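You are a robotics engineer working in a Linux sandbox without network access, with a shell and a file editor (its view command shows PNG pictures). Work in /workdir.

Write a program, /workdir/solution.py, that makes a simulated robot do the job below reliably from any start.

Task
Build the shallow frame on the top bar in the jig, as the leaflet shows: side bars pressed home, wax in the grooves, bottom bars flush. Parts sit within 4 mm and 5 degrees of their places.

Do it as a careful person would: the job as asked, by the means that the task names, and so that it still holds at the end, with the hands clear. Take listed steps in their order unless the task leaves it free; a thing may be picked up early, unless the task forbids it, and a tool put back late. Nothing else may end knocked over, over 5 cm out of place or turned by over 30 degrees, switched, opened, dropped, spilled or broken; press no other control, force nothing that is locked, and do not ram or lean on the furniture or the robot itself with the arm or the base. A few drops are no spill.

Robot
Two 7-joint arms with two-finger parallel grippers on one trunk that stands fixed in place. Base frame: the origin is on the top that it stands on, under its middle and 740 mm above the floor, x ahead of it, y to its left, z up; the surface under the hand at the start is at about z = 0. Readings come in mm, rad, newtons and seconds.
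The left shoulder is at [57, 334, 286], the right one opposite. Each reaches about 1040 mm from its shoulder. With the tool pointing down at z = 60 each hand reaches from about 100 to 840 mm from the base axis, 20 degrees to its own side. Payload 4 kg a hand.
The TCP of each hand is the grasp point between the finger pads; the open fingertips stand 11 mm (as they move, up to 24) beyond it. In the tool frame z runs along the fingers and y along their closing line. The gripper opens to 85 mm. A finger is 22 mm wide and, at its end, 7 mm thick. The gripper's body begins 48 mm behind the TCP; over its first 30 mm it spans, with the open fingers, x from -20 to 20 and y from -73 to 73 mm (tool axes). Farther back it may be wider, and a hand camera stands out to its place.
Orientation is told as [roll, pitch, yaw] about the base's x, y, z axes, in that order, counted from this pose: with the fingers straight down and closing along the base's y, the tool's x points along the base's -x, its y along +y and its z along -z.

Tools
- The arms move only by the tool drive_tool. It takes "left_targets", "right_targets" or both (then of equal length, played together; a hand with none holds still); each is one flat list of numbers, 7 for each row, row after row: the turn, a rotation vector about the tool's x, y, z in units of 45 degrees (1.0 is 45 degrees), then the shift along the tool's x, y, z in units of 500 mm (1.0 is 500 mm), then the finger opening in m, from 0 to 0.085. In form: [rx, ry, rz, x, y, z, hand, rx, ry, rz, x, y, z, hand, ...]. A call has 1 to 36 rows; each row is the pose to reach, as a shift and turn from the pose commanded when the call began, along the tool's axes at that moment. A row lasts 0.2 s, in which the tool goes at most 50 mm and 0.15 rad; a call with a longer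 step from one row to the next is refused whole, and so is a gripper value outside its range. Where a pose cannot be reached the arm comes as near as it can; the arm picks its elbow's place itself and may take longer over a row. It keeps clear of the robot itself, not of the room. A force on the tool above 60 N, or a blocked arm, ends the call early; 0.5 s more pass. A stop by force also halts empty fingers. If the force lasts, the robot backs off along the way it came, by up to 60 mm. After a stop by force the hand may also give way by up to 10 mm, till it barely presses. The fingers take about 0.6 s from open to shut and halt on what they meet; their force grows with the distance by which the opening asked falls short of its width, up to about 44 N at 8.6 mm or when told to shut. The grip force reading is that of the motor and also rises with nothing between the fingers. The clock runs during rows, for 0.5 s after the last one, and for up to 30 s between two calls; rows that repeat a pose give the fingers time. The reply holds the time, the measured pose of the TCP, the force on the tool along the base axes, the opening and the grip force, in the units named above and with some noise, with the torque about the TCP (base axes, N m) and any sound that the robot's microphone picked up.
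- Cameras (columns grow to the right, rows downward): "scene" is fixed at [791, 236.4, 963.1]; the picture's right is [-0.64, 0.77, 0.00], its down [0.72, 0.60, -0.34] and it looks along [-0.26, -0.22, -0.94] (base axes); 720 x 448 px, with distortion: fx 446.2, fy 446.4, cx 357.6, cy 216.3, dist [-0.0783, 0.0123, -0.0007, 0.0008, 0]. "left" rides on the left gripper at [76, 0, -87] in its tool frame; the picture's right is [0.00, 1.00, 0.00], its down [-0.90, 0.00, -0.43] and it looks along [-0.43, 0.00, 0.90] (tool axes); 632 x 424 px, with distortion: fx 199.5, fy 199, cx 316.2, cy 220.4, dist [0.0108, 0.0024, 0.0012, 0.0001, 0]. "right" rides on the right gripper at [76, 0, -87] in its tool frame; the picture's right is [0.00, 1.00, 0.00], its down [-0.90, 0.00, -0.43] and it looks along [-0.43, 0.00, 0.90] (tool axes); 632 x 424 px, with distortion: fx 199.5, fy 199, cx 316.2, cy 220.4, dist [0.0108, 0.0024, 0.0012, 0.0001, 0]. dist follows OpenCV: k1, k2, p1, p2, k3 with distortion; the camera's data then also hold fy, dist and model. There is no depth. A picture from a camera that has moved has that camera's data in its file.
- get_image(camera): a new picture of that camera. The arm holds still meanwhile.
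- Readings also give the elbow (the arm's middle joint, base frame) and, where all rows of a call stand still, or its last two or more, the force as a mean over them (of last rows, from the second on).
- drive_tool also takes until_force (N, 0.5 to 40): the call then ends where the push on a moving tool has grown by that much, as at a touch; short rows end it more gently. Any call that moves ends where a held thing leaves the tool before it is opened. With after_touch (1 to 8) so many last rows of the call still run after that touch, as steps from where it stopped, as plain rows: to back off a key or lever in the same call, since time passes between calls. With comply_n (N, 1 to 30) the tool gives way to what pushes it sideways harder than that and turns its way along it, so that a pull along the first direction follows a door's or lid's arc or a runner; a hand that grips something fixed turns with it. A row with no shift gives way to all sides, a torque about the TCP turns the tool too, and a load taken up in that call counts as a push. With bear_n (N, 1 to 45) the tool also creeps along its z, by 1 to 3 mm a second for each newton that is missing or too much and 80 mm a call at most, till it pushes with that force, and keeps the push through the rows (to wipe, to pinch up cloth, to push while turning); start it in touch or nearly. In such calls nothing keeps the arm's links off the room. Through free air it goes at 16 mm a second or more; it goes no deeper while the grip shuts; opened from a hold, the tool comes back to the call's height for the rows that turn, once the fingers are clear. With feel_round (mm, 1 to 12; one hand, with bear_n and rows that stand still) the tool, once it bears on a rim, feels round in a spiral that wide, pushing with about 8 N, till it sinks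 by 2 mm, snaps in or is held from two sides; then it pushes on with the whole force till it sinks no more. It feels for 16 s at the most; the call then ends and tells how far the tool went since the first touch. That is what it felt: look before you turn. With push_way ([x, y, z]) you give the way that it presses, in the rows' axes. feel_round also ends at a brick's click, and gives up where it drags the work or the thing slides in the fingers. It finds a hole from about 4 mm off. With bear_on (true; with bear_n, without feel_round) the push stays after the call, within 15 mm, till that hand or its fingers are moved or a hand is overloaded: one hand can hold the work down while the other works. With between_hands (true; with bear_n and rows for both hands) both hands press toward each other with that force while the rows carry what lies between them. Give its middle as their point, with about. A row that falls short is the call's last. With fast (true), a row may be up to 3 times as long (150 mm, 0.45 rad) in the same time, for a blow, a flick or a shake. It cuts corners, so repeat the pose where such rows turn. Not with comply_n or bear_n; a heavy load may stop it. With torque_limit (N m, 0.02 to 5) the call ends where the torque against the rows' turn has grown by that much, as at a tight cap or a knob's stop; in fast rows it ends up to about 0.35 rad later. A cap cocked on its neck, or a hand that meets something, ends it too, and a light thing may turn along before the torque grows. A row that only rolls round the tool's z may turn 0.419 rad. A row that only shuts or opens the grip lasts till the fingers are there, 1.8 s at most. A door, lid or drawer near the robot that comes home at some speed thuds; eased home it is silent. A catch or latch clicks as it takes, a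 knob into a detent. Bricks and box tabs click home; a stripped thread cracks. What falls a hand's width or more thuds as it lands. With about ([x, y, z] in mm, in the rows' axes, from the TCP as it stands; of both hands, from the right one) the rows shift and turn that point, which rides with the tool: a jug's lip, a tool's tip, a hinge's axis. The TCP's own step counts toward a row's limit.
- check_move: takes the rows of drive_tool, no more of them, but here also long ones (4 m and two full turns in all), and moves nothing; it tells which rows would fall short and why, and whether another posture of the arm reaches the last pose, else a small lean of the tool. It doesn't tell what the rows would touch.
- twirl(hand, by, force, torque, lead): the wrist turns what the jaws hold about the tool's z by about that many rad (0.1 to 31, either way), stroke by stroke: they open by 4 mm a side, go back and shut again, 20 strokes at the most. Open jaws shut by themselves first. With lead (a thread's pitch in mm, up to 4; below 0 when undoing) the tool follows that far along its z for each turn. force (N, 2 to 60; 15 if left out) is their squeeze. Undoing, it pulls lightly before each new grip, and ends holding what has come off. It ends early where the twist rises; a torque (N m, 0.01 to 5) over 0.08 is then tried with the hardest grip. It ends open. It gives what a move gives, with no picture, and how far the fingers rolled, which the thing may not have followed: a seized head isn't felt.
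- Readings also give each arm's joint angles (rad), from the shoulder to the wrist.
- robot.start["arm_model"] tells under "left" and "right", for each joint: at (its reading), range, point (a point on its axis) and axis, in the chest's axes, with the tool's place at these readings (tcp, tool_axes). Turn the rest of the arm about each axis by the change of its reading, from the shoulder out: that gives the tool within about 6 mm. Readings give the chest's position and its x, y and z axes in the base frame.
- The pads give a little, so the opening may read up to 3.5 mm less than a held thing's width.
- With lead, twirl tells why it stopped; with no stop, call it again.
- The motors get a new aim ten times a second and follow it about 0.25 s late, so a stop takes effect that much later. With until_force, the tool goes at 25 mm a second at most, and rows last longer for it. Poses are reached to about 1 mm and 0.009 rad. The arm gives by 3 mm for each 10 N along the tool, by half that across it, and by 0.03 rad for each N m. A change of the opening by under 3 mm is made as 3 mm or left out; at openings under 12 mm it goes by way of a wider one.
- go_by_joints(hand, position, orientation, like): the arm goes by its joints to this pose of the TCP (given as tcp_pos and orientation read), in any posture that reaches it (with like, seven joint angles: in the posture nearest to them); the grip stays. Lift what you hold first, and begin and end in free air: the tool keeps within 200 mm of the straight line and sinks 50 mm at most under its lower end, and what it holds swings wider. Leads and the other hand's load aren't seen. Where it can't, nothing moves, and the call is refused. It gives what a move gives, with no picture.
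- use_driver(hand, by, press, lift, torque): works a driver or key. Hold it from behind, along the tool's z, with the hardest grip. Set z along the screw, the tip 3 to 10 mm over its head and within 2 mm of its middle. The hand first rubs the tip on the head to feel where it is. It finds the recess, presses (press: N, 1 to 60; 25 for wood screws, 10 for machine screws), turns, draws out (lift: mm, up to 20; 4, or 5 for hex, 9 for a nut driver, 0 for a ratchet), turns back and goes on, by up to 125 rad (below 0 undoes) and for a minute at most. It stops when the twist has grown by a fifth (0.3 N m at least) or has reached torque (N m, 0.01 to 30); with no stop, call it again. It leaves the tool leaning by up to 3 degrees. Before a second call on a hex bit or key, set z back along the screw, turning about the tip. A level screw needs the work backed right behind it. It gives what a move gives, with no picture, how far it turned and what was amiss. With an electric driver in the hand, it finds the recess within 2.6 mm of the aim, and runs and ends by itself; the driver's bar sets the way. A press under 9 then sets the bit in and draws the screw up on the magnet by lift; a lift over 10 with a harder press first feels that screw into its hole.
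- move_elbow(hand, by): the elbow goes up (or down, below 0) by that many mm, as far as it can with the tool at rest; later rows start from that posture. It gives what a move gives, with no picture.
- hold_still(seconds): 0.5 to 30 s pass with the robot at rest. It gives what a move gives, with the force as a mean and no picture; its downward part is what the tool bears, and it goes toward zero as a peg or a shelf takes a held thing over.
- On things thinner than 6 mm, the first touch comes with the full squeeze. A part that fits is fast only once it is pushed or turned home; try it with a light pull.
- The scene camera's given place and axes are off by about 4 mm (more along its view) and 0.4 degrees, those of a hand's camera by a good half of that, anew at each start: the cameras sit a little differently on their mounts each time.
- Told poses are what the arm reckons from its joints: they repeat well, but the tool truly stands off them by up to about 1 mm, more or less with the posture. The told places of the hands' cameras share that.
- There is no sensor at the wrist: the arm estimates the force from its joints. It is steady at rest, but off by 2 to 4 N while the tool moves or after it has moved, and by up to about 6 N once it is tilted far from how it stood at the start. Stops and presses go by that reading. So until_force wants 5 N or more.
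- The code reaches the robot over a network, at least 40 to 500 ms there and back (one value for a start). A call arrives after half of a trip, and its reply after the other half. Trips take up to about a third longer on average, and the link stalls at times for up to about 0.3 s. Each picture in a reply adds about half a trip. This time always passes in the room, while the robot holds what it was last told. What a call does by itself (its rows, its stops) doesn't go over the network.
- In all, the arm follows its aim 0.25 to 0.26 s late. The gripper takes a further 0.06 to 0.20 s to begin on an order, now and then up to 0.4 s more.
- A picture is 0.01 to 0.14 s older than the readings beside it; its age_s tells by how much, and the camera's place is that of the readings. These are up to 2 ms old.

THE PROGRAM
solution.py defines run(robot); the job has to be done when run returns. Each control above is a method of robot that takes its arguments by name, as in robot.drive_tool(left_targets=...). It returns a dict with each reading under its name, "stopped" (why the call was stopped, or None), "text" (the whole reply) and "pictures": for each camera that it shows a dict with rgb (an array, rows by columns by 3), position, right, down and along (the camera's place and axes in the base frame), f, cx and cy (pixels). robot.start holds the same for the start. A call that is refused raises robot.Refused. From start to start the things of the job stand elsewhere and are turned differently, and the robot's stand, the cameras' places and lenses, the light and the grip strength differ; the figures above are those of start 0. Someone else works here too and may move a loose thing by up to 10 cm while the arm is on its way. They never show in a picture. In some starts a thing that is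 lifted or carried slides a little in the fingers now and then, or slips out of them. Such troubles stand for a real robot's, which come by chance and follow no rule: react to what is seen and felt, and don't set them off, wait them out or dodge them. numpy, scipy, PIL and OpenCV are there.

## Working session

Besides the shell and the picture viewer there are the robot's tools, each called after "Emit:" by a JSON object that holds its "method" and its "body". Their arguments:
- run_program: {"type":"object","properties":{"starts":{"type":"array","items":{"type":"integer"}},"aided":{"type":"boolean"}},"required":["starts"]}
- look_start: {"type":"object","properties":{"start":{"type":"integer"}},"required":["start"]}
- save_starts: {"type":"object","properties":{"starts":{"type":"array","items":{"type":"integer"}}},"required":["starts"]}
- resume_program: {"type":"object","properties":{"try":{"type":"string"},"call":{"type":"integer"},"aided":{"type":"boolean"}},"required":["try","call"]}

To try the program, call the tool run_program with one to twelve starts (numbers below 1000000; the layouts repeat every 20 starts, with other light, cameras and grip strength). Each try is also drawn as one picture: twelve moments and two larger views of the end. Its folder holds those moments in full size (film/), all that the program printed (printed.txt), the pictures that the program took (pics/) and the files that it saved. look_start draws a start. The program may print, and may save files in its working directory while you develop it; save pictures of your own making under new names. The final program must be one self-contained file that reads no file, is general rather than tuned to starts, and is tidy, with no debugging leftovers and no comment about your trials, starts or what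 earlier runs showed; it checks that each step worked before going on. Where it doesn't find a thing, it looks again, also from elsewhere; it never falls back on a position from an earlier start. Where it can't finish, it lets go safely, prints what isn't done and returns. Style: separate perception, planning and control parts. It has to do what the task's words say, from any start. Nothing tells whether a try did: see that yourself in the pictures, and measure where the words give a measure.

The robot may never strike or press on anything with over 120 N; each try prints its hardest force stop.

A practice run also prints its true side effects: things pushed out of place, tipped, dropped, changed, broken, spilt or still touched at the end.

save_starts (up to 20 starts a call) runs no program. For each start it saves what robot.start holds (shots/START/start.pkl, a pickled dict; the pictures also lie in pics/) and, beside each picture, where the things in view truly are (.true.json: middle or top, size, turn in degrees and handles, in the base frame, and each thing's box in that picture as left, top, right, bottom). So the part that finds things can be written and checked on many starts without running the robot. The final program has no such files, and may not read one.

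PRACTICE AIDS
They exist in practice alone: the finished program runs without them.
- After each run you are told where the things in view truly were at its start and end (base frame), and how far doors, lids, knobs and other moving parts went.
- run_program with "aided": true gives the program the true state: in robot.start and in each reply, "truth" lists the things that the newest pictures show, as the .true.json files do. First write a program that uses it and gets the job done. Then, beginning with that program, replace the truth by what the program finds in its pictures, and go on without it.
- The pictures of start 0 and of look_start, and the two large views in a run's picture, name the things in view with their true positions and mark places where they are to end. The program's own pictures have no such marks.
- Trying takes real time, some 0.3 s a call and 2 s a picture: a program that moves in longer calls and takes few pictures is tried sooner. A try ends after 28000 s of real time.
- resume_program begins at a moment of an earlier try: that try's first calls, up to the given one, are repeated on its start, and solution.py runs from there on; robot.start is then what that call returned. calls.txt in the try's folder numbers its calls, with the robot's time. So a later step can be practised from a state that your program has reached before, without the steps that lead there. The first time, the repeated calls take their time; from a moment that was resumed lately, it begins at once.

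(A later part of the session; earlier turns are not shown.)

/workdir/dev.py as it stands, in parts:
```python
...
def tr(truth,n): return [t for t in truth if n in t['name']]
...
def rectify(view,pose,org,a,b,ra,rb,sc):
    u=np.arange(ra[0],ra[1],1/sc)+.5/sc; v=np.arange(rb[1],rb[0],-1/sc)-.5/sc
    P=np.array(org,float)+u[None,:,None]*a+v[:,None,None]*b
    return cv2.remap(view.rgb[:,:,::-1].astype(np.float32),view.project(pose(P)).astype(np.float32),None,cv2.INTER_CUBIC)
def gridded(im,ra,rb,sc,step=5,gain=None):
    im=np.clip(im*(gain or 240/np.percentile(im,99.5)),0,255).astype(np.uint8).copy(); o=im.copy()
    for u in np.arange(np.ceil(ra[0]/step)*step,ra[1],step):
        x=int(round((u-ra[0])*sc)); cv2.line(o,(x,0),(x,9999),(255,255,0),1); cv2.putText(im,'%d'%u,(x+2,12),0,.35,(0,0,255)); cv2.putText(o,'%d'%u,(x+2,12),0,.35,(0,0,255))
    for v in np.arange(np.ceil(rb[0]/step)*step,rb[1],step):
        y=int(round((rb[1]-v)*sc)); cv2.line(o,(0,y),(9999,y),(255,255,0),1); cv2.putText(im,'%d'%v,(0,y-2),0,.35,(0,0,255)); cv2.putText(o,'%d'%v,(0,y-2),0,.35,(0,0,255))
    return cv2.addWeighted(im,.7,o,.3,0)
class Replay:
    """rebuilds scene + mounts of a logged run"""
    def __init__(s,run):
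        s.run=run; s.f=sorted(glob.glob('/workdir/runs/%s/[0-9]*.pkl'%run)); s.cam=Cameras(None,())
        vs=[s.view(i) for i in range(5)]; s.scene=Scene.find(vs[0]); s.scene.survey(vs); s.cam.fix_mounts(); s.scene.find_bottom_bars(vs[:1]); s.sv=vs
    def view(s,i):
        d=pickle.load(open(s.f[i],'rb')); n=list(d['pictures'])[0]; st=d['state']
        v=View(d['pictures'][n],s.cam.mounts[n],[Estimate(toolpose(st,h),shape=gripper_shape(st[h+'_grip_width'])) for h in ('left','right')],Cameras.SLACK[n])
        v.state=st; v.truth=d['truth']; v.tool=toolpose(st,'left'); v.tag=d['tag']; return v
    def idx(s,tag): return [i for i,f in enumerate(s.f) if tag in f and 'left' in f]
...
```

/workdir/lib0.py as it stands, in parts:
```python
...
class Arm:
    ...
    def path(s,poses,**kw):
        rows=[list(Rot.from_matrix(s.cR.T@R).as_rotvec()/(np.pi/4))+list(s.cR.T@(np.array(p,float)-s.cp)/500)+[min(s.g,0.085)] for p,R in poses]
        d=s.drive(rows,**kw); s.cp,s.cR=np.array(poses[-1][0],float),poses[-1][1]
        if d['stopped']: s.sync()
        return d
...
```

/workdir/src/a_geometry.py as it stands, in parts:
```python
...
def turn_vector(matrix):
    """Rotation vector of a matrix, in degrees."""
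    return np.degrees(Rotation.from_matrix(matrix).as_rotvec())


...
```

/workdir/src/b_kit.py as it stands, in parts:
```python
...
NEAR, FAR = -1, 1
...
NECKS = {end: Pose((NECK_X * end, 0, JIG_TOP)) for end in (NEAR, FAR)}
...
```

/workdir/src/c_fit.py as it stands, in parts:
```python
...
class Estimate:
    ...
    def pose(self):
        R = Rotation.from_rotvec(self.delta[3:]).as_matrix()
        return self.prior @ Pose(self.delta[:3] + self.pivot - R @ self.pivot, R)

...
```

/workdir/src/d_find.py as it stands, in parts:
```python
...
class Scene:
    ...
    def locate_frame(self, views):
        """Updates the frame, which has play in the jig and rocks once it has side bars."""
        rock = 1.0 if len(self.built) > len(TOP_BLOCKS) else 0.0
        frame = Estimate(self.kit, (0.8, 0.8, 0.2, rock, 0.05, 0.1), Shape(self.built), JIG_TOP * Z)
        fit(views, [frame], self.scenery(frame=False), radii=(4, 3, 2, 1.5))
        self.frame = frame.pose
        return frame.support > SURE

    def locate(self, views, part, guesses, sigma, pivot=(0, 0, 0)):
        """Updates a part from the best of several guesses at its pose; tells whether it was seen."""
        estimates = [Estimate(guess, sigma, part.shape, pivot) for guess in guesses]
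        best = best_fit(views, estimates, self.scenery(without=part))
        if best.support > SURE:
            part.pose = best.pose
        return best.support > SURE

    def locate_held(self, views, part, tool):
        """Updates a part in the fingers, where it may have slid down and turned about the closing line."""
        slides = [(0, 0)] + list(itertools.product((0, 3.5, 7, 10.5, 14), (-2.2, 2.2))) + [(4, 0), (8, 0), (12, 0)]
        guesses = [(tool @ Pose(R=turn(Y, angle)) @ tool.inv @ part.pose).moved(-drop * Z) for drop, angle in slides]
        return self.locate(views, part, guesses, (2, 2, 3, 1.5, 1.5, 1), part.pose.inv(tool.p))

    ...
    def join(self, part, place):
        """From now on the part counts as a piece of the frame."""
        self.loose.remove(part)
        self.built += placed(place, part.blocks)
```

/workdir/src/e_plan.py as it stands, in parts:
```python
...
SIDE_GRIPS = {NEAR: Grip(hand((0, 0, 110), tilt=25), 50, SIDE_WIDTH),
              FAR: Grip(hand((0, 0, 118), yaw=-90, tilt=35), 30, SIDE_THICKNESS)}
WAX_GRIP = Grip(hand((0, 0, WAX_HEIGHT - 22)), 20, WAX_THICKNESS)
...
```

```bash
cd /workdir && cat dev.py t6.py t7.py res.py && ls runs && ls runs/024_start3
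```

```text
import pickle,glob,time,os
_src=''.join(open(f).read() for f in sorted(glob.glob('/workdir/src/[a-z]_*.py')))
exec(compile(_src,'all','exec'))
np.set_printoptions(precision=2,suppress=True,linewidth=170)
R0_=np.diag([-1.,1.,-1.])
def toolpose(s,h): return Pose(s[h+'_tcp_pos'],Rotation.from_euler('xyz',s[h+'_orientation']).as_matrix()@R0_)
def ld(run,name):
    f=sorted(glob.glob('/workdir/runs/%s/*%s.pkl'%(run,name)))[0]; return pickle.load(open(f,'rb'))
def mkview(d,mount,slack=(0,)*6,hands=('left',)):
    p=list(d['pictures'].values())[0]; s=d['state']
    v=View(p,mount,[Estimate(toolpose(s,h),shape=gripper_shape(s[h+'_grip_width'])) for h in hands],slack); v.state=s; v.truth=d.get('truth'); return v
def overlay(view,things,scenery=(),crop=None,sc=3,radius=1.5,title=''):
    x0,y0,x1,y1=crop or (0,0,*view.size)
    im=cv2.resize(np.ascontiguousarray(view.rgb[y0:y1,x0:x1,::-1]),None,fx=sc,fy=sc,interpolation=cv2.INTER_CUBIC)
    w=list(things)+list(scenery)
    for i in range(len(things)):
        g=EdgeSamples(view,w,i)
        if not len(g.local): continue
        _,px,ac,_=g.locate(); off,st,ex=g.match(radius)
        for p,a,o,s,e in zip(px,ac,off,st,ex):
            q=((p-[x0,y0]+0.5)*sc-0.5); ok=s>max(0.15*e,5); t=a[::-1]*[1,-1]*sc*0.8
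            col=(0,0,255) if not ok else (0,255,0) if abs(o)<0.35 else (0,255,255) if abs(o)<0.7 else (255,0,255)
            cv2.line(im,tuple(int(v) for v in np.round((q-t)*16)),tuple(int(v) for v in np.round((q+t)*16)),col,1,cv2.LINE_AA,4)
    cv2.putText(im,title,(4,16),0,0.5,(255,255,0)); return im
def maskim(view):
    u,v=np.meshgrid(np.arange(0,view.size[0],2.),np.arange(0,view.size[1],2.)); c=view.render(np.stack([u,v],-1),[])[0]
    m=cv2.resize(np.isnan(c[...,0]).astype(np.uint8),tuple(int(x) for x in view.size)); im=np.clip(view.rgb[:,:,::-1]*1.6,0,255).astype(np.uint8).copy()
    cv2.drawContours(im,cv2.findContours(m,cv2.RETR_LIST,cv2.CHAIN_APPROX_NONE)[0],-1,(0,255,0),1); return im
def tile(ims,cols):
    H=max(i.shape[0] for i in ims);W=max(i.shape[1] for i in ims)
    ims=[cv2.copyMakeBorder(i,0,H-i.shape[0],0,W-i.shape[1],0) for i in ims]
    while len(ims)%cols: ims.append(np.zeros_like(ims[0]))
    return np.vstack([np.hstack(ims[i:i+cols]) for i in range(0,len(ims),cols)])
def show(e): return np.r_[e.pose.p,turn_vector(e.pose.R)]
def tr(truth,n): return [t for t in truth if n in t['name']]
def barpose(t):
    return Pose(t['centre'],turn(Z,(t['yaw']+90)%180-90))
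RUNS=['018_start%d'%i for i in (1,2,3,4,5,6,7,8,9,12)]
def survey(run):
    mount=Estimate(Pose(),(2,2,2,.3,.3,.3))
    vs=[mkview(ld(run,n),mount,(.3,.3,.3,.02,.02,.02)) for n in ('over','vfar','vmid','vnear','pre1')]
    K=Pose(tr(vs[0].truth,'top bar')[0]['centre'])@Pose((0,0,-23))
    top=Estimate(K,(5,5,0,0,0,1),TOP_BAR); jig=Estimate(K,shape=JIG)
    sides=[Estimate(K@HOLDERS[e],(2,2,0,1,1,1),SIDE_BAR) for e in (-1,1)]
    wax=Estimate(K@RACK,(3,1,0,1.5,0,.3),WAX_SHEET)
    bars=[Estimate(barpose(t),shape=BOTTOM_BAR) for t in tr(vs[0].truth,'bottom')]
    fit(vs,[top,wax]+sides,[jig]+bars)
    import types
    return types.SimpleNamespace(mount=Estimate(mount.pose),vs=vs,K=K,top=top,jig=jig,sides=sides,wax=wax,bars=bars,run=run)
def rectify(view,pose,org,a,b,ra,rb,sc):
    u=np.arange(ra[0],ra[1],1/sc)+.5/sc; v=np.arange(rb[1],rb[0],-1/sc)-.5/sc
    P=np.array(org,float)+u[None,:,None]*a+v[:,None,None]*b
    return cv2.remap(view.rgb[:,:,::-1].astype(np.float32),view.project(pose(P)).astype(np.float32),None,cv2.INTER_CUBIC)
def gridded(im,ra,rb,sc,step=5,gain=None):
    im=np.clip(im*(gain or 240/np.percentile(im,99.5)),0,255).astype(np.uint8).copy(); o=im.copy()
    for u in np.arange(np.ceil(ra[0]/step)*step,ra[1],step):
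        x=int(round((u-ra[0])*sc)); cv2.line(o,(x,0),(x,9999),(255,255,0),1); cv2.putText(im,'%d'%u,(x+2,12),0,.35,(0,0,255)); cv2.putText(o,'%d'%u,(x+2,12),0,.35,(0,0,255))
    for v in np.arange(np.ceil(rb[0]/step)*step,rb[1],step):
        y=int(round((rb[1]-v)*sc)); cv2.line(o,(0,y),(9999,y),(255,255,0),1); cv2.putText(im,'%d'%v,(0,y-2),0,.35,(0,0,255)); cv2.putText(o,'%d'%v,(0,y-2),0,.35,(0,0,255))
    return cv2.addWeighted(im,.7,o,.3,0)
class Replay:
    """rebuilds scene + mounts of a logged run"""
    def __init__(s,run):
        s.run=run; s.f=sorted(glob.glob('/workdir/runs/%s/[0-9]*.pkl'%run)); s.cam=Cameras(None,())
        vs=[s.view(i) for i in range(5)]; s.scene=Scene.find(vs[0]); s.scene.survey(vs); s.cam.fix_mounts(); s.scene.find_bottom_bars(vs[:1]); s.sv=vs
    def view(s,i):
        d=pickle.load(open(s.f[i],'rb')); n=list(d['pictures'])[0]; st=d['state']
        v=View(d['pictures'][n],s.cam.mounts[n],[Estimate(toolpose(st,h),shape=gripper_shape(st[h+'_grip_width'])) for h in ('left','right')],Cameras.SLACK[n])
        v.state=st; v.truth=d['truth']; v.tool=toolpose(st,'left'); v.tag=d['tag']; return v
    def idx(s,tag): return [i for i,f in enumerate(s.f) if tag in f and 'left' in f]
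def around(view,pts,m=25):
    px=view.project(np.array(pts,float)); lo=np.maximum(px.min(0)-m,0).astype(int); hi=np.minimum(px.max(0)+m,view.size).astype(int); return (*lo,*hi)
from dev import *
R=Replay('024_start3'); s=R.scene; print([os.path.basename(f)[:-4] for f in R.f])
s.join(s.side_bars[NEAR],NECKS[FAR]); i=R.idx('measure_held')[1]; vs=[R.view(i),R.view(i+1)]
p=s.side_bars[FAR]; p.pose=vs[0].tool@SIDE_GRIPS[FAR].pose.inv; print(p.pose.p); s.locate_frame(vs); s.locate_held(vs,p,vs[0].tool); print(show(p.estimate()))
th=[p.estimate(),s.scenery()[-1]]; sc=s.scenery(without=p,frame=False)
P=p.pose([[0,0,-30],[0,0,140]])
cv2.imwrite('v/a.png',tile([overlay(vs[0],th,sc,around(vs[0],P,40),3),overlay(vs[1],th,sc,around(vs[1],P,40),6)],2))
R=Replay('024_start9'); i=R.idx('measure_held')[3]; print([(t['name'],t['centre'],t['tilt']) for t in R.view(i).truth]); cv2.imwrite('v/b.png',np.hstack([R.view(i).rgb,R.view(i+1).rgb])[:,:,::-1])
from dev import *
import collections
runs=['023_start5']+['024_start%d'%i for i in (0,1,3,4,6,7,8,9,10,11,12)]
acc=collections.defaultdict(list)
def note(tag,view,things,i):
    g=EdgeSamples(view,things,i)
    if not len(g.local): return
    off,st,ex=g.match(2.0); world,px,ac,_=g.locate()
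    grad=np.einsum('nak,nk->na',view.project(world[:,None]+0.05*things[i].pose.R.T)-px[:,None],ac)/0.05
    for e in np.unique(g.edge):
        m=(g.edge==e); ok=m&(st>np.maximum(.15*ex,5))
        gr=grad[m].mean(0); ax=np.abs(gr).argmax(); sg=np.sign(gr[ax])
        acc[tag,e].append((np.median(off[ok])*sg if ok.sum()>=m.sum()/2 else np.nan,m.sum(),np.median(st[m]/ex[m]),np.median(ex[m]),*(gr*sg)))
for run in runs:
    R=Replay(run); s=R.scene
    for k,i in enumerate(R.idx('side_bar_seated')[:2]):
        end=(FAR,NEAR)[k]; p=s.side_bars[-end]; s.join(p,NECKS[end]); vs=[R.view(i),R.view(i+1)]; s.locate_frame(vs)
        th=[Estimate(s.frame@NECKS[end],shape=SIDE_BAR),Estimate(s.frame,shape=TOP_BAR)]+s.scenery(frame=False)
        note('side%+d'%end,vs[0],th,0); note('top%+d'%end,vs[0],th,1)
for (tag,e),a in sorted(acc.items()):
    a=np.array(a); sh=SIDE_BAR if 'side' in tag else TOP_BAR; ends=sh.corners[:,Shape.EDGES].reshape(-1,2,3)[e]
    m=np.nanmedian(a,0)
    if len(a)>=6 and (not abs(m[0])<0.22 or m[2]<0.3): print(tag,ends[0],ends[1],'off %.2f sd %.2f found %d/%d n%d str %.2f ex %d'%(m[0],np.nanstd(a[:,0]),np.isfinite(a[:,0]).sum(),len(a),m[1],m[2],m[3]),m[4:].round(1))
import sys,glob,re,pickle,numpy as np
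for d in sorted(glob.glob('runs/%s_*'%sys.argv[1]),key=lambda s:int(s.split('start')[1])):
    L=open(d+'/log.txt').read().split('\n')
    print('==',d,L[-2].split()[0])
    for l in L:
        if re.search(sys.argv[2],l): print('  ',l[:int(sys.argv[3]) if len(sys.argv)>3 else 190])
002_start1
003_start0
004_start19
005_start19
006_start19
007_start19
008_start19
009_start19
010_start19
011_start19
012_start19
013_start19
014_start19
015_start19
016_start19
017_start0
017_start12
018_start1
018_start12
018_start2
018_start3
018_start4
018_start5
018_start6
018_start7
018_start8
018_start9
019_start9
020_start4
021_start12
022_start3
023_start5
024_start0
024_start1
024_start10
024_start11
024_start12
024_start2
024_start3
024_start4
024_start6
024_start7
024_start8
024_start9
001_prepare_left.pkl
002_prepare_right.pkl
003_prepare_left.pkl
004_prepare_left.pkl
005_prepare_left.pkl
006_take_standing_left.pkl
007_take_standing_right.pkl
008_measure_held_left.pkl
009_measure_held_right.pkl
010_side_bar_seated_left.pkl
011_side_bar_seated_right.pkl
012_take_standing_left.pkl
013_take_standing_right.pkl
014_measure_held_left.pkl
015_measure_held_right.pkl
016_measure_held_left.pkl
017_measure_held_right.pkl
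calls.txt
film
film.png
log.txt
pics
printed.txt
solution.py
```

View /workdir/start0/pics/000_scene.png

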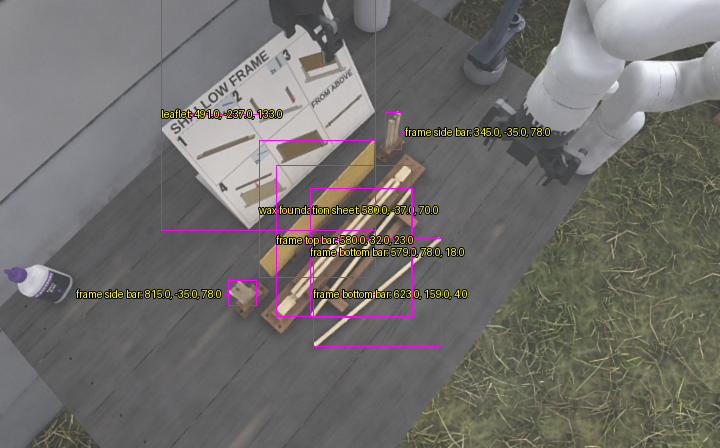

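```bash
cd /workdir && cat runs/024_start3/log.txt | cut -c1-260 | tail -62; cat runs/024_start3/printed.txt | tail -20
```

```text
32#17 locate -> True side bar sup 0.74 centre [344.8 -36.2  78.5] rel [-234.1  -69.6    8.5] [-0.88, -0.78, -89.98] | [345.0, -35.0, 78.0] y-90.0 t0 z[8.0, 148.0]
33#18     drive_tool [344.2, -19.6, 152.5] [  0.1 -25.  -90.1] f [-0.5, 0.0, -0.6] m [0.03, -0.19, 0.02] w 50.4  
36#19     drive_tool [344.8, -36.0, 118.5] [  0.2 -25.  -90.2] f [-0.6, 0.4, -2.4] m [-0.15, -0.08, 0.05] w 50.4  
37#20     drive_tool [344.9, -35.8, 118.6] [  0.1 -25.  -90.1] f [-0.6, 0.5, -2.1] m [-0.13, -0.06, 0.04] w 28.1  
37#20 take -> True side bar w 28.1
37#20 take_standing ->  
38#21     drive_tool [344.6, -35.7, 153.7] [  0.2 -25.  -90.2] f [-0.6, 0.5, -1.7] m [-0.12, -0.1, 0.1] w 28.1  [345.0, -35.0, 113.0] y-90.0 t0 z[43.0, 183.0]
42#22     drive_tool [753.0, 53.0, 180.0] [ -0.1 -25.1   0.1] f [0.4, 2.6, -2.6] m [-0.28, -0.11, -0.1] w 28.1  [752.0, 53.0, 139.0] y0.0 t0 z[69.0, 209.0]
43#23     drive_tool [752.5, 52.9, 158.9] [ -0.1 -25.1   0. ] f [-0.6, 1.9, -3.7] m [-0.18, -0.42, -0.05] w 28.1  [752.0, 53.0, 118.0] y0.0 t0 z[48.0, 188.0]
43#25 locate_frame -> True [-0.5  0.2  0. ] [0.0, -0.0, -0.01]
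43#25 locate -> True side bar sup 0.75 centre [749.5  52.9 118.3] rel [172.6  21.1  48.3] [-0.14, -1.27, 0.28] | [752.0, 53.0, 117.0] y0.0 t0 z[47.0, 187.0]
43#25 locate_held -> True side bar sup 0.75 centre [749.5  52.9 118.3] rel [172.6  21.1  48.3] [-0.14, -1.27, 0.28] | [752.0, 53.0, 117.0] y0.0 t0 z[47.0, 187.0]
43#25 measure_held ->  
45#26     drive_tool [757.8, 31.9, 156.3] [ -0.1 -23.9  -0.3] f [0.1, 2.1, -2.6] m [-0.13, -0.38, -0.04] w 28.1  [756.0, 32.0, 115.0] y0.0 t1 z[46.0, 185.0]
47#27     drive_tool [757.4, 32.0, 137.8] [ -0.1 -23.9  -0.3] f [-0.3, -0.1, -0.8] m [0.05, -0.23, 0.12] w 28.1  [756.0, 32.0, 97.0] y0.0 t1 z[27.0, 167.0]
48#28     drive_tool [755.4, 32.0, 137.9] [ -0.1 -23.9  -0.3] f [0.5, 0.2, 0.3] m [-0.03, -0.06, 0.18] w 28.1  [754.0, 32.0, 97.0] y0.0 t1 z[27.0, 167.0]
50#29     drive_tool [755.3, 31.6, 126.2] [ -0.1 -23.9  -0.3] f [0.0, -0.2, 1.2] m [0.02, -0.06, 0.05] w 28.1 TOUCH [754.0, 32.0, 86.0] y0.0 t1 z[16.0, 155.0]
50#29 enter_neck -> True (1, (0, 0))
51#30     drive_tool [755.5, 31.6, 126.1] [ -0.1 -23.9  -0.3] f [-0.5, 0.1, 4.5] m [0.06, 0.01, 0.05] w 28.1  [754.0, 32.0, 86.0] y0.0 t1 z[16.0, 155.0]
52#31     drive_tool [755.5, 31.8, 126.1] [ -0.2 -24.1  -0.2] f [-1.0, 0.0, 7.6] m [0.05, 0.03, 0.07] w 28.1  [754.0, 32.0, 85.0] y0.0 t1 z[16.0, 155.0]
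53#32     drive_tool [755.5, 31.7, 126.0] [ -0.2 -24.2  -0.2] f [-1.0, 0.5, 10.6] m [0.13, 0.05, 0.08] w 28.1  [754.0, 32.0, 85.0] y0.0 t1 z[16.0, 155.0]
54#33     drive_tool [756.2, 31.6, 126.3] [ -0.2 -24.4  -0.2] f [-1.3, 0.6, 13.6] m [0.12, 0.01, 0.08] w 28.1  [755.0, 32.0, 85.0] y0.0 t1 z[15.0, 155.0]
55#34     drive_tool [755.5, 31.7, 126.2] [ -0.2 -24.8  -0.2] f [-0.3, 0.7, 15.5] m [0.13, -0.08, 0.12] w 28.1  [754.0, 32.0, 85.0] y0.0 t1 z[15.0, 155.0]
56#35 >> heard: snap
56#35     drive_tool [754.3, 31.7, 125.0] [ -0.2 -25.   -0.2] f [-1.6, 0.3, 18.4] m [0.21, -0.22, 0.16] w 28.1  [754.0, 32.0, 84.0] y0.0 t0 z[15.0, 154.0]
57#36     drive_tool [754.1, 31.6, 125.0] [ -0.1 -24.   -0.3] f [-0.4, -1.1, 1.6] m [0.19, -0.24, 0.12] w 28.1  [753.0, 32.0, 84.0] y0.0 t0 z[15.0, 154.0]
57#36 press -> True 
58#37     drive_tool [754.1, 31.6, 124.8] [ -0.1 -24.   -0.3] f [-0.8, -1.1, 1.3] m [0.1, -0.09, 0.06] w 50.0  
59#38     drive_tool [729.1, 31.8, 179.8] [  0.1 -23.9  -0.4] f [-0.3, 3.0, -2.0] m [-0.38, -0.47, -0.17] w 50.0  
59#40 locate -> True side bar sup 0.80 centre [751.2  31.4  85.5] rel [173.1  -0.1  15.5] [0.11, -0.34, 0.4] | [753.0, 32.0, 84.0] y0.0 t0 z[15.0, 154.0]
59#40 side_bar_seated -> True side bar sup 0.80 centre [751.2  31.4  85.5] rel [173.1  -0.1  15.5] [0.11, -0.34, 0.4] | [753.0, 32.0, 84.0] y0.0 t0 z[15.0, 154.0]
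61#41     drive_tool [729.2, 31.7, 260.2] [  0.  -23.9  -0.3] f [0.8, 3.3, -0.3] m [-0.38, -0.08, -0.13] w 50.0  
63#42     drive_tool [774.2, -35.1, 183.1] [ -0.2 -35.    0. ] f [-0.9, 1.2, -2.4] m [-0.02, -0.59, -0.15] w 30.1  
63#44 locate -> True side bar sup 0.95 centre [814.8 -35.5  77.9] rel [237.5 -67.2   7.9] [-0.79, -0.63, 90.14] | [815.0, -35.0, 78.0] y-90.0 t0 z[8.0, 148.0]
64#45     drive_tool [791.8, -35.7, 156.9] [ -0.2 -34.9   0. ] f [-0.9, 2.2, -2.0] m [-0.14, -0.49, -0.1] w 30.1  
67#46     drive_tool [813.9, -35.2, 125.3] [ -0.2 -35.    0. ] f [-3.2, 0.3, -0.4] m [-0.13, -0.59, -0.02] w 30.1  
68#47     drive_tool [814.0, -35.2, 125.9] [ -0.2 -35.    0. ] f [-3.2, 0.6, 0.0] m [-0.15, -0.62, -0.02] w 8.8  
68#47 take -> True side bar w 8.8
68#47 take_standing ->  
70#48     drive_tool [813.5, -35.8, 160.3] [ -0.2 -35.   -0.1] f [-1.8, 2.2, -3.1] m [-0.21, -0.53, -0.2] w 8.8  [815.0, -36.0, 112.0] y-90.0 t0 z[42.0, 182.0]
75#49     drive_tool [404.7, 54.3, 206.1] [  0.1 -34.9 -90. ] f [-1.7, 2.5, -0.6] m [-0.2, -0.25, 0.12] w 8.8  [405.0, 54.0, 156.0] y-180.0 t1 z[86.0, 226.0]
76#50     drive_tool [404.7, 53.8, 165.8] [  0.1 -35.  -90.1] f [-2.3, 4.6, -2.2] m [-0.53, -0.37, 0.24] w 8.8  [405.0, 53.0, 116.0] y-180.0 t1 z[46.0, 186.0]
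76#52 locate_frame -> True [-1.1  0.2  0. ] [0.02, -0.03, 0.0]
76#52 locate -> True side bar sup 0.73 centre [403.   54.2 118.1] rel [-175.    23.6   48.2] [1.36, 0.17, -1.01] | [405.0, 53.0, 116.0] y-180.0 t1 z[46.0, 186.0]
76#52 locate_held -> True side bar sup 0.73 centre [403.   54.2 118.1] rel [-175.    23.6   48.2] [1.36, 0.17, -1.01] | [405.0, 53.0, 116.0] y-180.0 t1 z[46.0, 186.0]
76#52 measure_held ->  
78#53     drive_tool [403.9, 32.7, 163.8] [  0.3 -36.3 -89.2] f [0.0, 4.7, -2.0] m [-0.71, -0.06, -0.03] w 8.8  [404.0, 30.0, 114.0] y-179.0 t2 z[44.0, 184.0]
80#54     drive_tool [404.2, 32.4, 145.4] [  0.4 -36.5 -89.3] f [-1.7, 2.3, -2.2] m [-0.4, -0.37, 0.17] w 8.8  [405.0, 30.0, 95.0] y-179.0 t2 z[25.0, 166.0]
81#55     drive_tool [406.2, 33.4, 145.6] [  0.3 -36.5 -89.2] f [-1.3, 1.7, -2.3] m [-0.44, -0.35, 0.07] w 8.8  [407.0, 31.0, 96.0] y-179.0 t2 z[25.0, 166.0]
82#56     drive_tool [406.4, 33.2, 143.9] [  0.4 -36.5 -89.3] f [-1.3, 1.0, -3.6] m [-0.52, -0.3, 0.05] w 8.8 TOUCH [407.0, 31.0, 94.0] y-179.0 t2 z[24.0, 164.0]
83#57     drive_tool [405.7, 33.8, 168.5] [  0.4 -36.5 -89.3] f [-0.3, 2.3, 0.5] m [-0.31, -0.03, -0.01] w 8.8  [406.0, 32.0, 119.0] y-179.0 t2 z[48.0, 189.0]
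83#57 enter_neck -> False (-1, (0, 0))
84#58     drive_tool [406.7, 54.7, 165.9] [  0.4 -36.5 -89.3] f [-0.6, 2.5, 0.3] m [-0.17, -0.07, 0.2] w 8.8  [407.0, 53.0, 116.0] y-179.0 t2 z[46.0, 186.0]
84#60 locate_frame -> True [-0.2  0.2 -0.1] [-0.09, -0.02, -0.03]
84#60 locate -> True side bar sup 0.61 centre [405.4  54.3 117.1] rel [-173.2   22.    47.2] [0.25, -0.17, 0.54] | [407.0, 53.0, 116.0] y-179.0 t2 z[46.0, 186.0]
84#60 locate_held -> True side bar sup 0.61 centre [405.4  54.3 117.1] rel [-173.2   22.    47.2] [0.25, -0.17, 0.54] | [407.0, 53.0, 116.0] y-179.0 t2 z[46.0, 186.0]
84#60 measure_held ->  
86#61     drive_tool [404.9, 33.5, 164.8] [  0.3 -36.6 -89.7] f [0.4, 3.2, 0.1] m [-0.47, -0.08, -0.14] w 8.8  [405.0, 31.0, 115.0] y-179.0 t2 z[45.0, 185.0]
88#62 >> stopped in row 5 (left hand): the held thing left the tool; the commanded pose is now the measured one
88#62     drive_tool [404.6, 33.1, 146.0] [  0.3 -36.6 -89.7] f [-0.1, -0.5, 0.3] m [0.22, -0.19, -0.01] w 0.0 TOUCH [405.0, -5.0, 85.0] y-176.0 t22 z[14.0, 156.0]
88#62 enter_neck raised Slipped()
93#63     drive_tool [812.7, -34.1, 171.0] [  0.  -36.5   0.4] f [-0.3, 1.8, -1.5] m [-0.15, -0.28, -0.1] w 0.0  [754.0, 32.0, 84.0] y0.0 t0 z[15.0, 154.0]
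1#1 >> right hand out of reach, approached as far as the arm can: row 1
83#57 enter_neck -> False (-1, (0, 0))
88#62 >> stopped in row 5 (left hand): the held thing left the tool; the commanded pose is now the measured one
Not done: the near side bar, the wax, the first bottom bar, the second bottom bar ().
The hand could not withdraw: 
```

View /workdir/runs/024_start3/film.png

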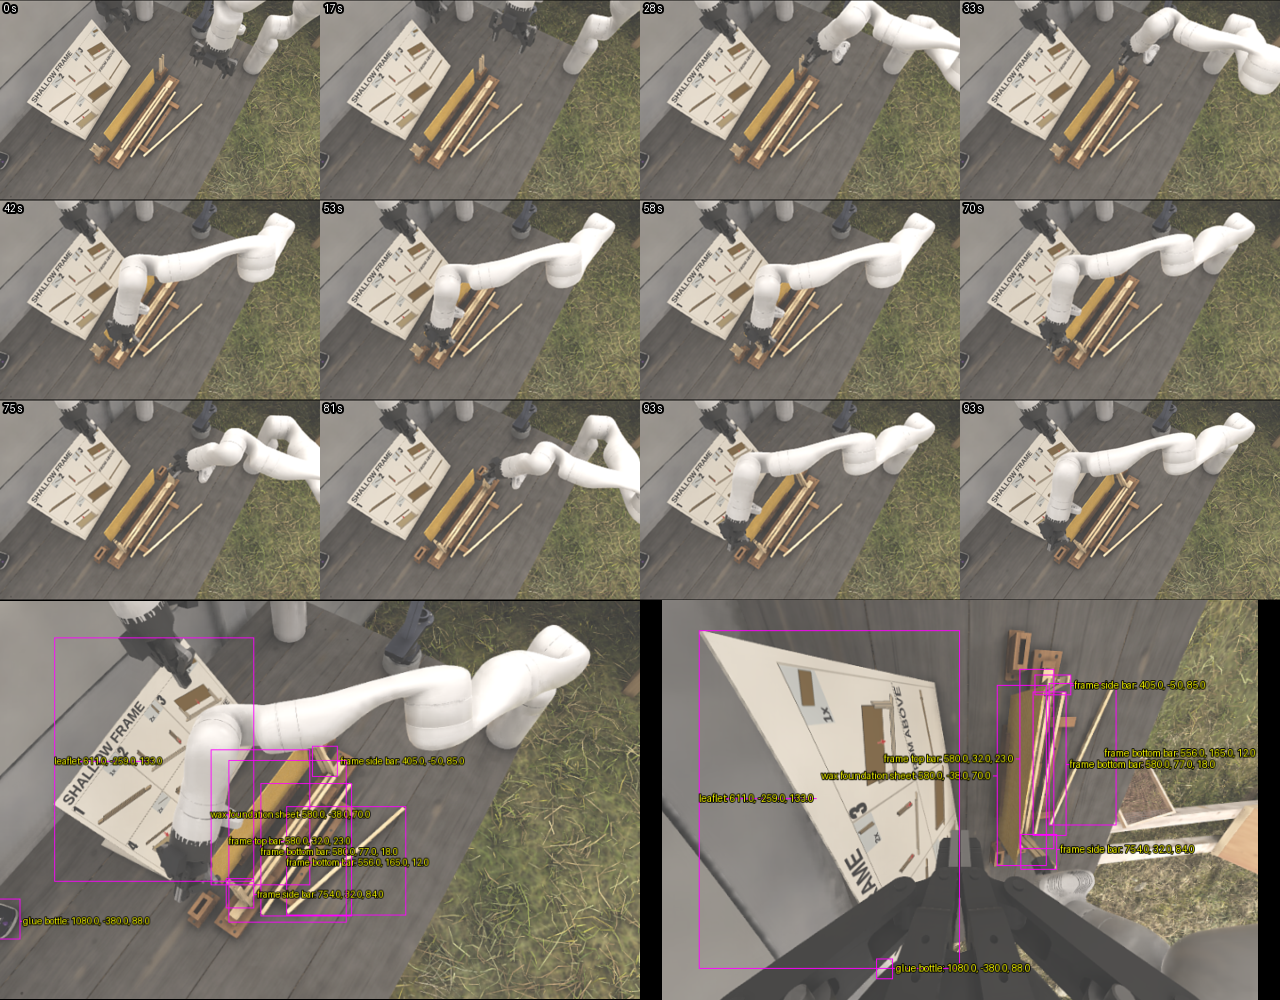

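```bash
cd /workdir && time python t7.py
```

```text
side+1 [ -1.5  -1.4 132. ] [ -1.5   1.4 132. ] off -0.02 sd 0.27 found 12/12 n2 str 0.29 ex 113 [ 0.7 -0.   1.1]
side+1 [ -1.5  -1.9 132. ] [ -1.5   1.9 132. ] off -0.04 sd 0.28 found 12/12 n2 str 0.30 ex 113 [ 0.7 -0.   1.1]
side+1 [ -1.5  -1.9 140. ] [ -1.5   1.9 140. ] off -0.45 sd 0.59 found 7/12 n2 str 0.26 ex 121 [ 0.7 -0.   1.2]
side+1 [ -1.5   1.9 132. ] [ -1.5   1.9 140. ] off 0.29 sd 0.55 found 12/12 n3 str 0.59 ex 73 [-0.   1.4 -0. ]
side+1 [  1.5  -1.9 140. ] [  1.5   1.9 140. ] off -0.56 sd 0.33 found 12/12 n2 str 0.47 ex 189 [ 0.7 -0.   1.2]
side+1 [-4.5  8.2  0. ] [-4.5 17.   0. ] off 0.96 sd 0.12 found 12/12 n1 str 0.71 ex 40 [0.8 0.  0.4]
side+1 [-4.5 17.   0. ] [-4.5 17.  13. ] off -0.37 sd 0.31 found 12/12 n3 str 0.36 ex 40 [-0.1  0.9 -0. ]
side+1 [ -4.5   1.4 132. ] [ -4.5  14.  132. ] off 0.00 sd 0.66 found 5/12 n4 str 0.06 ex 121 [ 0.8 -0.   1.1]
side+1 [ -4.5   1.4 132. ] [  4.5   1.4 132. ] off 1.83 sd 0.27 found 7/12 n1 str 0.25 ex 235 [-0.   1.3  0. ]
side+1 [ -4.5  10.1 132. ] [  4.5  10.1 132. ] off -0.39 sd 0.38 found 8/12 n3 str 0.19 ex 108 [-0.   1.3  0.2]
side+1 [ -4.5  10.6 140. ] [ -4.5  14.  140. ] off -0.27 sd 0.18 found 12/12 n2 str 0.81 ex 121 [ 0.7 -0.   1.2]
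side+1 [ -4.5  10.6 140. ] [  4.5  10.6 140. ] off 0.47 sd 0.42 found 12/12 n4 str 1.12 ex 137 [-0.   1.4  0.2]
side+1 [  4.5  10.1 132. ] [  4.5  10.6 140. ] off 0.28 sd 0.40 found 12/12 n3 str 1.07 ex 137 [-0.2  1.3 -0.1]
side+1 [-4.5 -8.2  0. ] [ -4.5 -17.    0. ] off 1.26 sd 0.28 found 12/12 n1 str 0.40 ex 40 [ 0.8 -0.   0.4]
side+1 [ -4.5 -17.    0. ] [ -4.5 -17.   13. ] off 0.07 sd 0.46 found 9/12 n3 str 0.24 ex 40 [0.1 0.9 0. ]
side+1 [ -4.5 -17.   49. ] [ -4.5 -14.   62. ] off 0.92 sd 0.25 found 12/12 n4 str 0.48 ex 93 [-0.2  1.  -0.2]
side+1 [ -4.5 -17.   49. ] [  4.5 -17.   49. ] off 0.75 sd 0.32 found 12/12 n3 str 0.45 ex 93 [ 0.   1.  -0.1]
side+1 [  4.5 -17.   49. ] [  4.5 -14.   62. ] off 0.93 sd 0.29 found 12/12 n2 str 0.59 ex 93 [-0.2  0.9 -0.2]
side+1 [ -4.5  -1.4 132. ] [ -4.5 -14.  132. ] off 0.04 sd 0.41 found 5/12 n4 str 0.03 ex 121 [0.8 0.  1.1]
side+1 [ -4.5  -1.4 132. ] [  4.5  -1.4 132. ] off -1.83 sd 0.26 found 7/12 n1 str 0.22 ex 235 [ 0.   1.3 -0. ]
side+1 [ -4.5 -10.1 132. ] [  4.5 -10.1 132. ] off 0.66 sd 0.64 found 7/12 n3 str 0.16 ex 108 [ 0.   1.3 -0.1]
side+1 [ -4.5 -10.6 140. ] [ -4.5 -14.  140. ] off -0.24 sd 0.23 found 12/12 n2 str 0.50 ex 121 [0.7 0.  1.2]
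side+1 [ -4.5 -10.6 140. ] [  4.5 -10.6 140. ] off 0.51 sd 0.23 found 12/12 n4 str 1.26 ex 137 [ 0.   1.4 -0.2]
side+1 [  4.5 -10.1 132. ] [  4.5 -10.6 140. ] off 0.43 sd 0.23 found 12/12 n3 str 1.24 ex 137 [0.1 1.3 0.1]
side-1 [-4.5 17.   0. ] [ 4.5 17.   0. ] off -0.92 sd 0.38 found 10/10 n3 str 0.36 ex 40 [-0.   0.9 -0.6]
side-1 [-4.5 17.  13. ] [-4.5 17.  49. ] off -1.05 sd 0.39 found 7/11 n9 str 0.19 ex 121 [ 1. -0.  0.]
side-1 [-4.5 17.  49. ] [ 4.5 17.  49. ] off -0.85 sd 0.38 found 10/11 n3 str 0.50 ex 50 [-0.   0.9 -0.7]
side-1 [ 4.5 17.  13. ] [ 4.5 17.  49. ] off nan sd nan found 0/11 n6 str 0.00 ex 121 [ 1.  0. -0.]
side-1 [-4.5 17.  49. ] [ 4.5 17.  49. ] off -0.85 sd 0.38 found 10/11 n3 str 0.50 ex 50 [-0.   0.9 -0.7]
side-1 [ -4.5  14.  132. ] [ -4.5  14.  140. ] off 0.20 sd 0.09 found 2/11 n3 str 0.00 ex 73 [ 1.4 -0.   0. ]
side-1 [ -4.5  -1.4 132. ] [ -4.5 -14.  132. ] off -0.60 sd 0.68 found 3/8 n1 str 0.01 ex 189 [ 1.2 -0.  -0.1]
side-1 [  4.5  -1.4 132. ] [  4.5 -14.  132. ] off 1.39 sd 0.36 found 5/8 n1 str 0.19 ex 146 [1.2 0.  0.1]
side-1 [ -4.5 -10.1 132. ] [ -4.5 -10.6 140. ] off -0.44 sd 0.68 found 3/11 n3 str 0.00 ex 85 [ 1.2 -0.  -0. ]
side-1 [ -4.5 -10.6 140. ] [  4.5 -10.6 140. ] off 0.65 sd 0.38 found 7/11 n3 str 0.22 ex 217 [-0.  -0.4  1.2]
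side-1 [ -4.5 -14.  140. ] [  4.5 -14.  140. ] off 0.46 sd 0.43 found 7/11 n3 str 0.22 ex 217 [-0.  -0.4  1.1]
top+1 [168.7  -2.   25.8] [168.7   2.   25.8] off 1.68 sd 0.16 found 10/12 n2 str 0.35 ex 131 [0.8 0.  0.5]
top+1 [168.7  -2.   26. ] [168.7   2.   26. ] off 1.56 sd 0.16 found 10/12 n2 str 0.37 ex 131 [0.8 0.  0.5]
top+1 [-168.7    2.    32. ] [168.7   2.   32. ] off 0.89 sd 0.12 found 12/12 n13 str 1.06 ex 172 [-0.   1.2  0. ]
top+1 [168.7   2.   32. ] [168.7  11.   32. ] off -0.50 sd 0.28 found 5/12 n3 str 0.00 ex 121 [0.8 0.  0.5]
top+1 [168.7  -2.   32. ] [168.7 -11.   32. ] off -0.50 sd 0.25 found 8/12 n3 str 0.21 ex 121 [ 0.8 -0.   0.5]
top-1 [-168.7   11.    14. ] [168.7  11.   14. ] off -0.39 sd 0.44 found 11/11 n17 str 0.39 ex 40 [-0.   0.9 -0.6]
top-1 [-168.7    2.    32. ] [168.7   2.   32. ] off 0.74 sd 0.13 found 11/11 n38 str 1.83 ex 121 [-0.   0.8 -0.6]
top-1 [-168.7   -2.    32. ] [168.7  -2.   32. ] off -0.53 sd 0.11 found 11/11 n38 str 1.58 ex 121 [-0.   0.8 -0.6]
top-1 [-178.3   11.    14. ] [-216.   11.   14.] off -0.66 sd 0.23 found 10/11 n9 str 0.44 ex 40 [ 0.   0.9 -0.6]
top-1 [-216.   11.   14.] [-216.   11.   24.] off 0.23 sd 0.35 found 10/11 n3 str 0.63 ex 121 [ 0.9 -0.3  0. ]/workdir/t7.py:22: RuntimeWarning: All-NaN slice encountered
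  m=np.nanmedian(a,0)
numpy/lib/_nanfunctions_impl.py:2015: RuntimeWarning: Degrees of freedom <= 0 for slice.
  var = nanvar(a, axis=axis, dtype=dtype, out=out, ddof=ddof,

real	0m48.647s
user	1m5.792s
sys	0m1.127s
```

```bash
cd /workdir && cat > t8.py <<'EOF'
from dev import *
runs=['023_start5']+['024_start%d'%i for i in (0,1,3,4,6,7,8,9,10,11,12)]
A=[];B=[];C=[]
ra,rb,sc=(-25,25),(-8,148),7
for run in runs:
    R=Replay(run); s=R.scene
    i=R.idx('measure_held')[0]; vs=[R.view(i),R.view(i+1)]; p=s.side_bars[NEAR]; p.pose=vs[0].tool@SIDE_GRIPS[NEAR].pose.inv
    s.locate_frame(vs)
    if s.locate_held(vs,p,vs[0].tool):
        im=rectify(vs[0],p.pose,(-4.5,0,0),Y,Z,ra,rb,sc); A.append(im/np.percentile(im,99))
    for k,i in enumerate(R.idx('side_bar_seated')[:1]):
        end=(FAR,NEAR)[k]; p=s.side_bars[-end]; s.join(p,NECKS[end]); vs=[R.view(i),R.view(i+1)]; s.locate_frame(vs)
        im=rectify(vs[0],s.frame@NECKS[end],(-4.5,0,0),Y,Z,ra,rb,sc); B.append(im/np.percentile(im,99))
    i=R.idx('take_standing')[0]; vs=[R.view(i),R.view(i+1)]; s.__init__(s.kit); p=s.side_bars[NEAR]
    s.locate(vs,p,[p.pose],(1,1,.2,1,.5,.5)); im=rectify(vs[0],p.pose,(-4.5,0,0),Y,Z,ra,rb,sc); C.append(im/np.percentile(im,99))
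cv2.imwrite('v/a.png',np.hstack([gridded(np.mean(a,0),ra,rb,sc) for a in (A,B,C)]))
EOF
rm -f v/a.png; python t8.py
```

```text
(no output)
```

View /workdir/v/a.png

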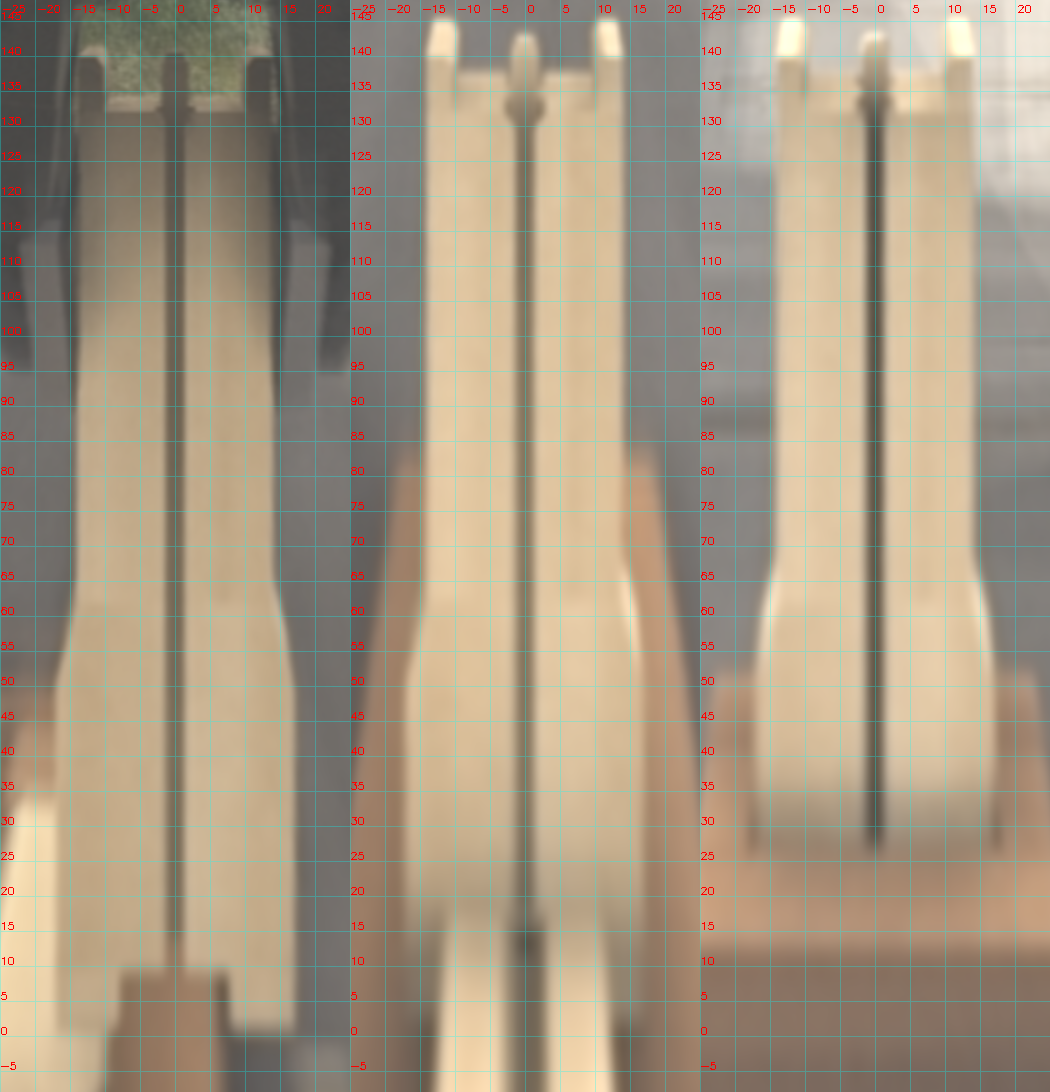

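```bash
cd /workdir && cp -r src src_v1 && cat > t9.py <<'EOF'
from dev import *
import sys
runs=sorted(os.path.basename(d) for a in sys.argv[1:] for d in glob.glob('runs/%s_*'%a))
rows={}
for run in runs:
    if len(glob.glob('runs/%s/*.pkl'%run))<8: continue
    R=Replay(run); s=R.scene; stage=0; last=''
    for i,f in enumerate(R.f):
        tag=os.path.basename(f)[4:-4]
        if not tag.endswith('left'): continue
        tag=tag[:-5]
        if last=='side_bar_seated' and tag!=last:
            s.join(s.side_bars[(NEAR,FAR)[stage]],NECKS[(FAR,NEAR)[stage]]); stage+=1
        last=tag
        if tag=='wax_home': break
        if tag=='measure_held':
            vs=[R.view(i),R.view(i+1)]
            p,g,nm,c=[(s.side_bars[NEAR],SIDE_GRIPS[NEAR],'side',70),(s.side_bars[FAR],SIDE_GRIPS[FAR],'side',70),(s.wax,WAX_GRIP,'wax',62)][stage]
            p.pose=vs[0].tool@g.pose.inv; nom=p.pose; t0=time.time()
            ok=s.locate_frame(vs) and s.locate_held(vs,p,vs[0].tool); dt=time.time()-t0
            t=min(tr(vs[0].truth,nm),key=lambda t:np.linalg.norm(t['centre']-p.pose([0,0,c]))); top=np.array(tr(vs[0].truth,'top bar')[0]['centre'])-23*Z
            e=(p.pose([0,0,c])-s.frame.p)-(t['centre']-top); tilt=np.degrees(np.arccos(p.pose.R[2,2]))
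            fe=s.frame.p-top; rel=turn_vector(p.pose.R@nom.R.T)
            rows.setdefault(stage,[]).append(np.r_[e,fe,rel])
            if not ok or abs(e).max()>1.5 or abs(tilt-t['tilt'])>0.9: print(run,i,stage,ok,'err',e,'tilt %.1f/%d'%(tilt,t['tilt']),'rot',rel,'frame err',fe,'%.1fs'%dt)
for k,a in rows.items():
    a=np.array(a); print(k,len(a),'median',np.median(a,0),'sd',1.48*np.median(abs(a-np.median(a,0)),0))
EOF
time python t9.py 023 024
```

```text
023_start5 7 0 True err [-0.57  1.36  0.58] tilt 1.4/0 rot [-0.41 -1.37 -0.09] frame err [ 0.64 -0.39 -0.09] 0.7s
024_start10 7 0 True err [-0.61  1.05  0.95] tilt 1.1/0 rot [ 0.23 -1.14 -1.07] frame err [0.02 0.22 0.08] 0.6s
024_start11 13 1 True err [ 0.62  0.45 16.52] tilt 1.8/2 rot [ 1.5   1.58 -0.33] frame err [-0.03 -0.01 -0.04] 0.6s
024_start11 15 1 True err [ 0.11  0.33 18.43] tilt 1.8/3 rot [3.35 1.17 0.12] frame err [-0.14  0.01 -0.02] 0.7s
024_start3 7 0 True err [-0.94 -0.07  1.26] tilt 1.3/0 rot [-0.04 -1.17  0.23] frame err [-1.54  0.    0.01] 0.6s
024_start3 13 1 True err [0.22 1.23 2.07] tilt 1.4/1 rot [ 1.4   0.24 -1.09] frame err [-2.21  0.01  0.01] 0.5s
024_start3 15 1 True err [-0.37  1.02  0.98] tilt 0.3/2 rot [ 1.35  0.13 -0.38] frame err [-1.22  0.03 -0.08] 0.6s
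024_start4 7 0 True err [-0.32  0.96  0.48] tilt 1.1/0 rot [-0.03 -0.87 -0.46] frame err [ 0.15  0.26 -0.01] 0.6s
024_start6 7 0 True err [-0.92  1.24  0.95] tilt 1.2/0 rot [-0.13 -0.94 -0.26] frame err [ 0.37 -0.48  0.01] 0.6s
024_start7 7 0 False err [ 1.56  0.03 29.41] tilt 0.4/0 rot [0. 0. 0.] frame err [-0.53 -0.38 -0.01] 0.6s
024_start7 9 0 False err [ 1.29  0.73 30.2 ] tilt 0.0/1 rot [0. 0. 0.] frame err [-0.81 -0.23  0.  ] 0.6s
024_start7 11 0 True err [-0.45 -0.2  26.67] tilt 0.7/1 rot [-0.6   0.35 -0.31] frame err [-0.87 -0.1  -0.06] 0.6s
024_start7 13 0 True err [ 0.31 -0.27 18.67] tilt 0.9/1 rot [ 0.22  0.4  -0.38] frame err [-1.05 -0.26  0.04] 0.6s
024_start7 15 0 True err [ 0.12  0.09 14.01] tilt 0.3/0 rot [ 0.    0.26 -0.13] frame err [-0.96 -0.21  0.  ] 0.6s
024_start8 7 0 True err [ 0.52 -0.73  0.2 ] tilt 1.7/3 rot [ 0.09 -1.65 -0.28] frame err [ 0.12  0.52 -0.03] 0.6s
024_start8 23 2 True err [1.85 0.86 0.07] tilt 0.9/1 rot [-0.24  1.24  0.17] frame err [-0.55  0.16 -0.12] 0.5s
0 16 median [-0.35  0.42  0.77 -0.49 -0.05  0.01 -0.02 -0.91 -0.11] sd [0.4  0.92 0.8  0.78 0.43 0.05 0.16 0.9  0.23]
1 14 median [ 0.09  0.32  0.43 -0.09  0.01 -0.05  0.18  0.14 -0.01] sd [0.29 0.48 0.78 0.56 0.41 0.05 0.65 0.18 0.36]
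2 12 median [ 0.43  0.51  0.46  0.26  0.14 -0.03 -0.08  0.07 -0.01] sd [0.67 0.33 0.59 0.93 0.24 0.08 0.17 0.34 0.16]
real	1m8.416s
user	1m24.787s
sys	0m1.172s
```

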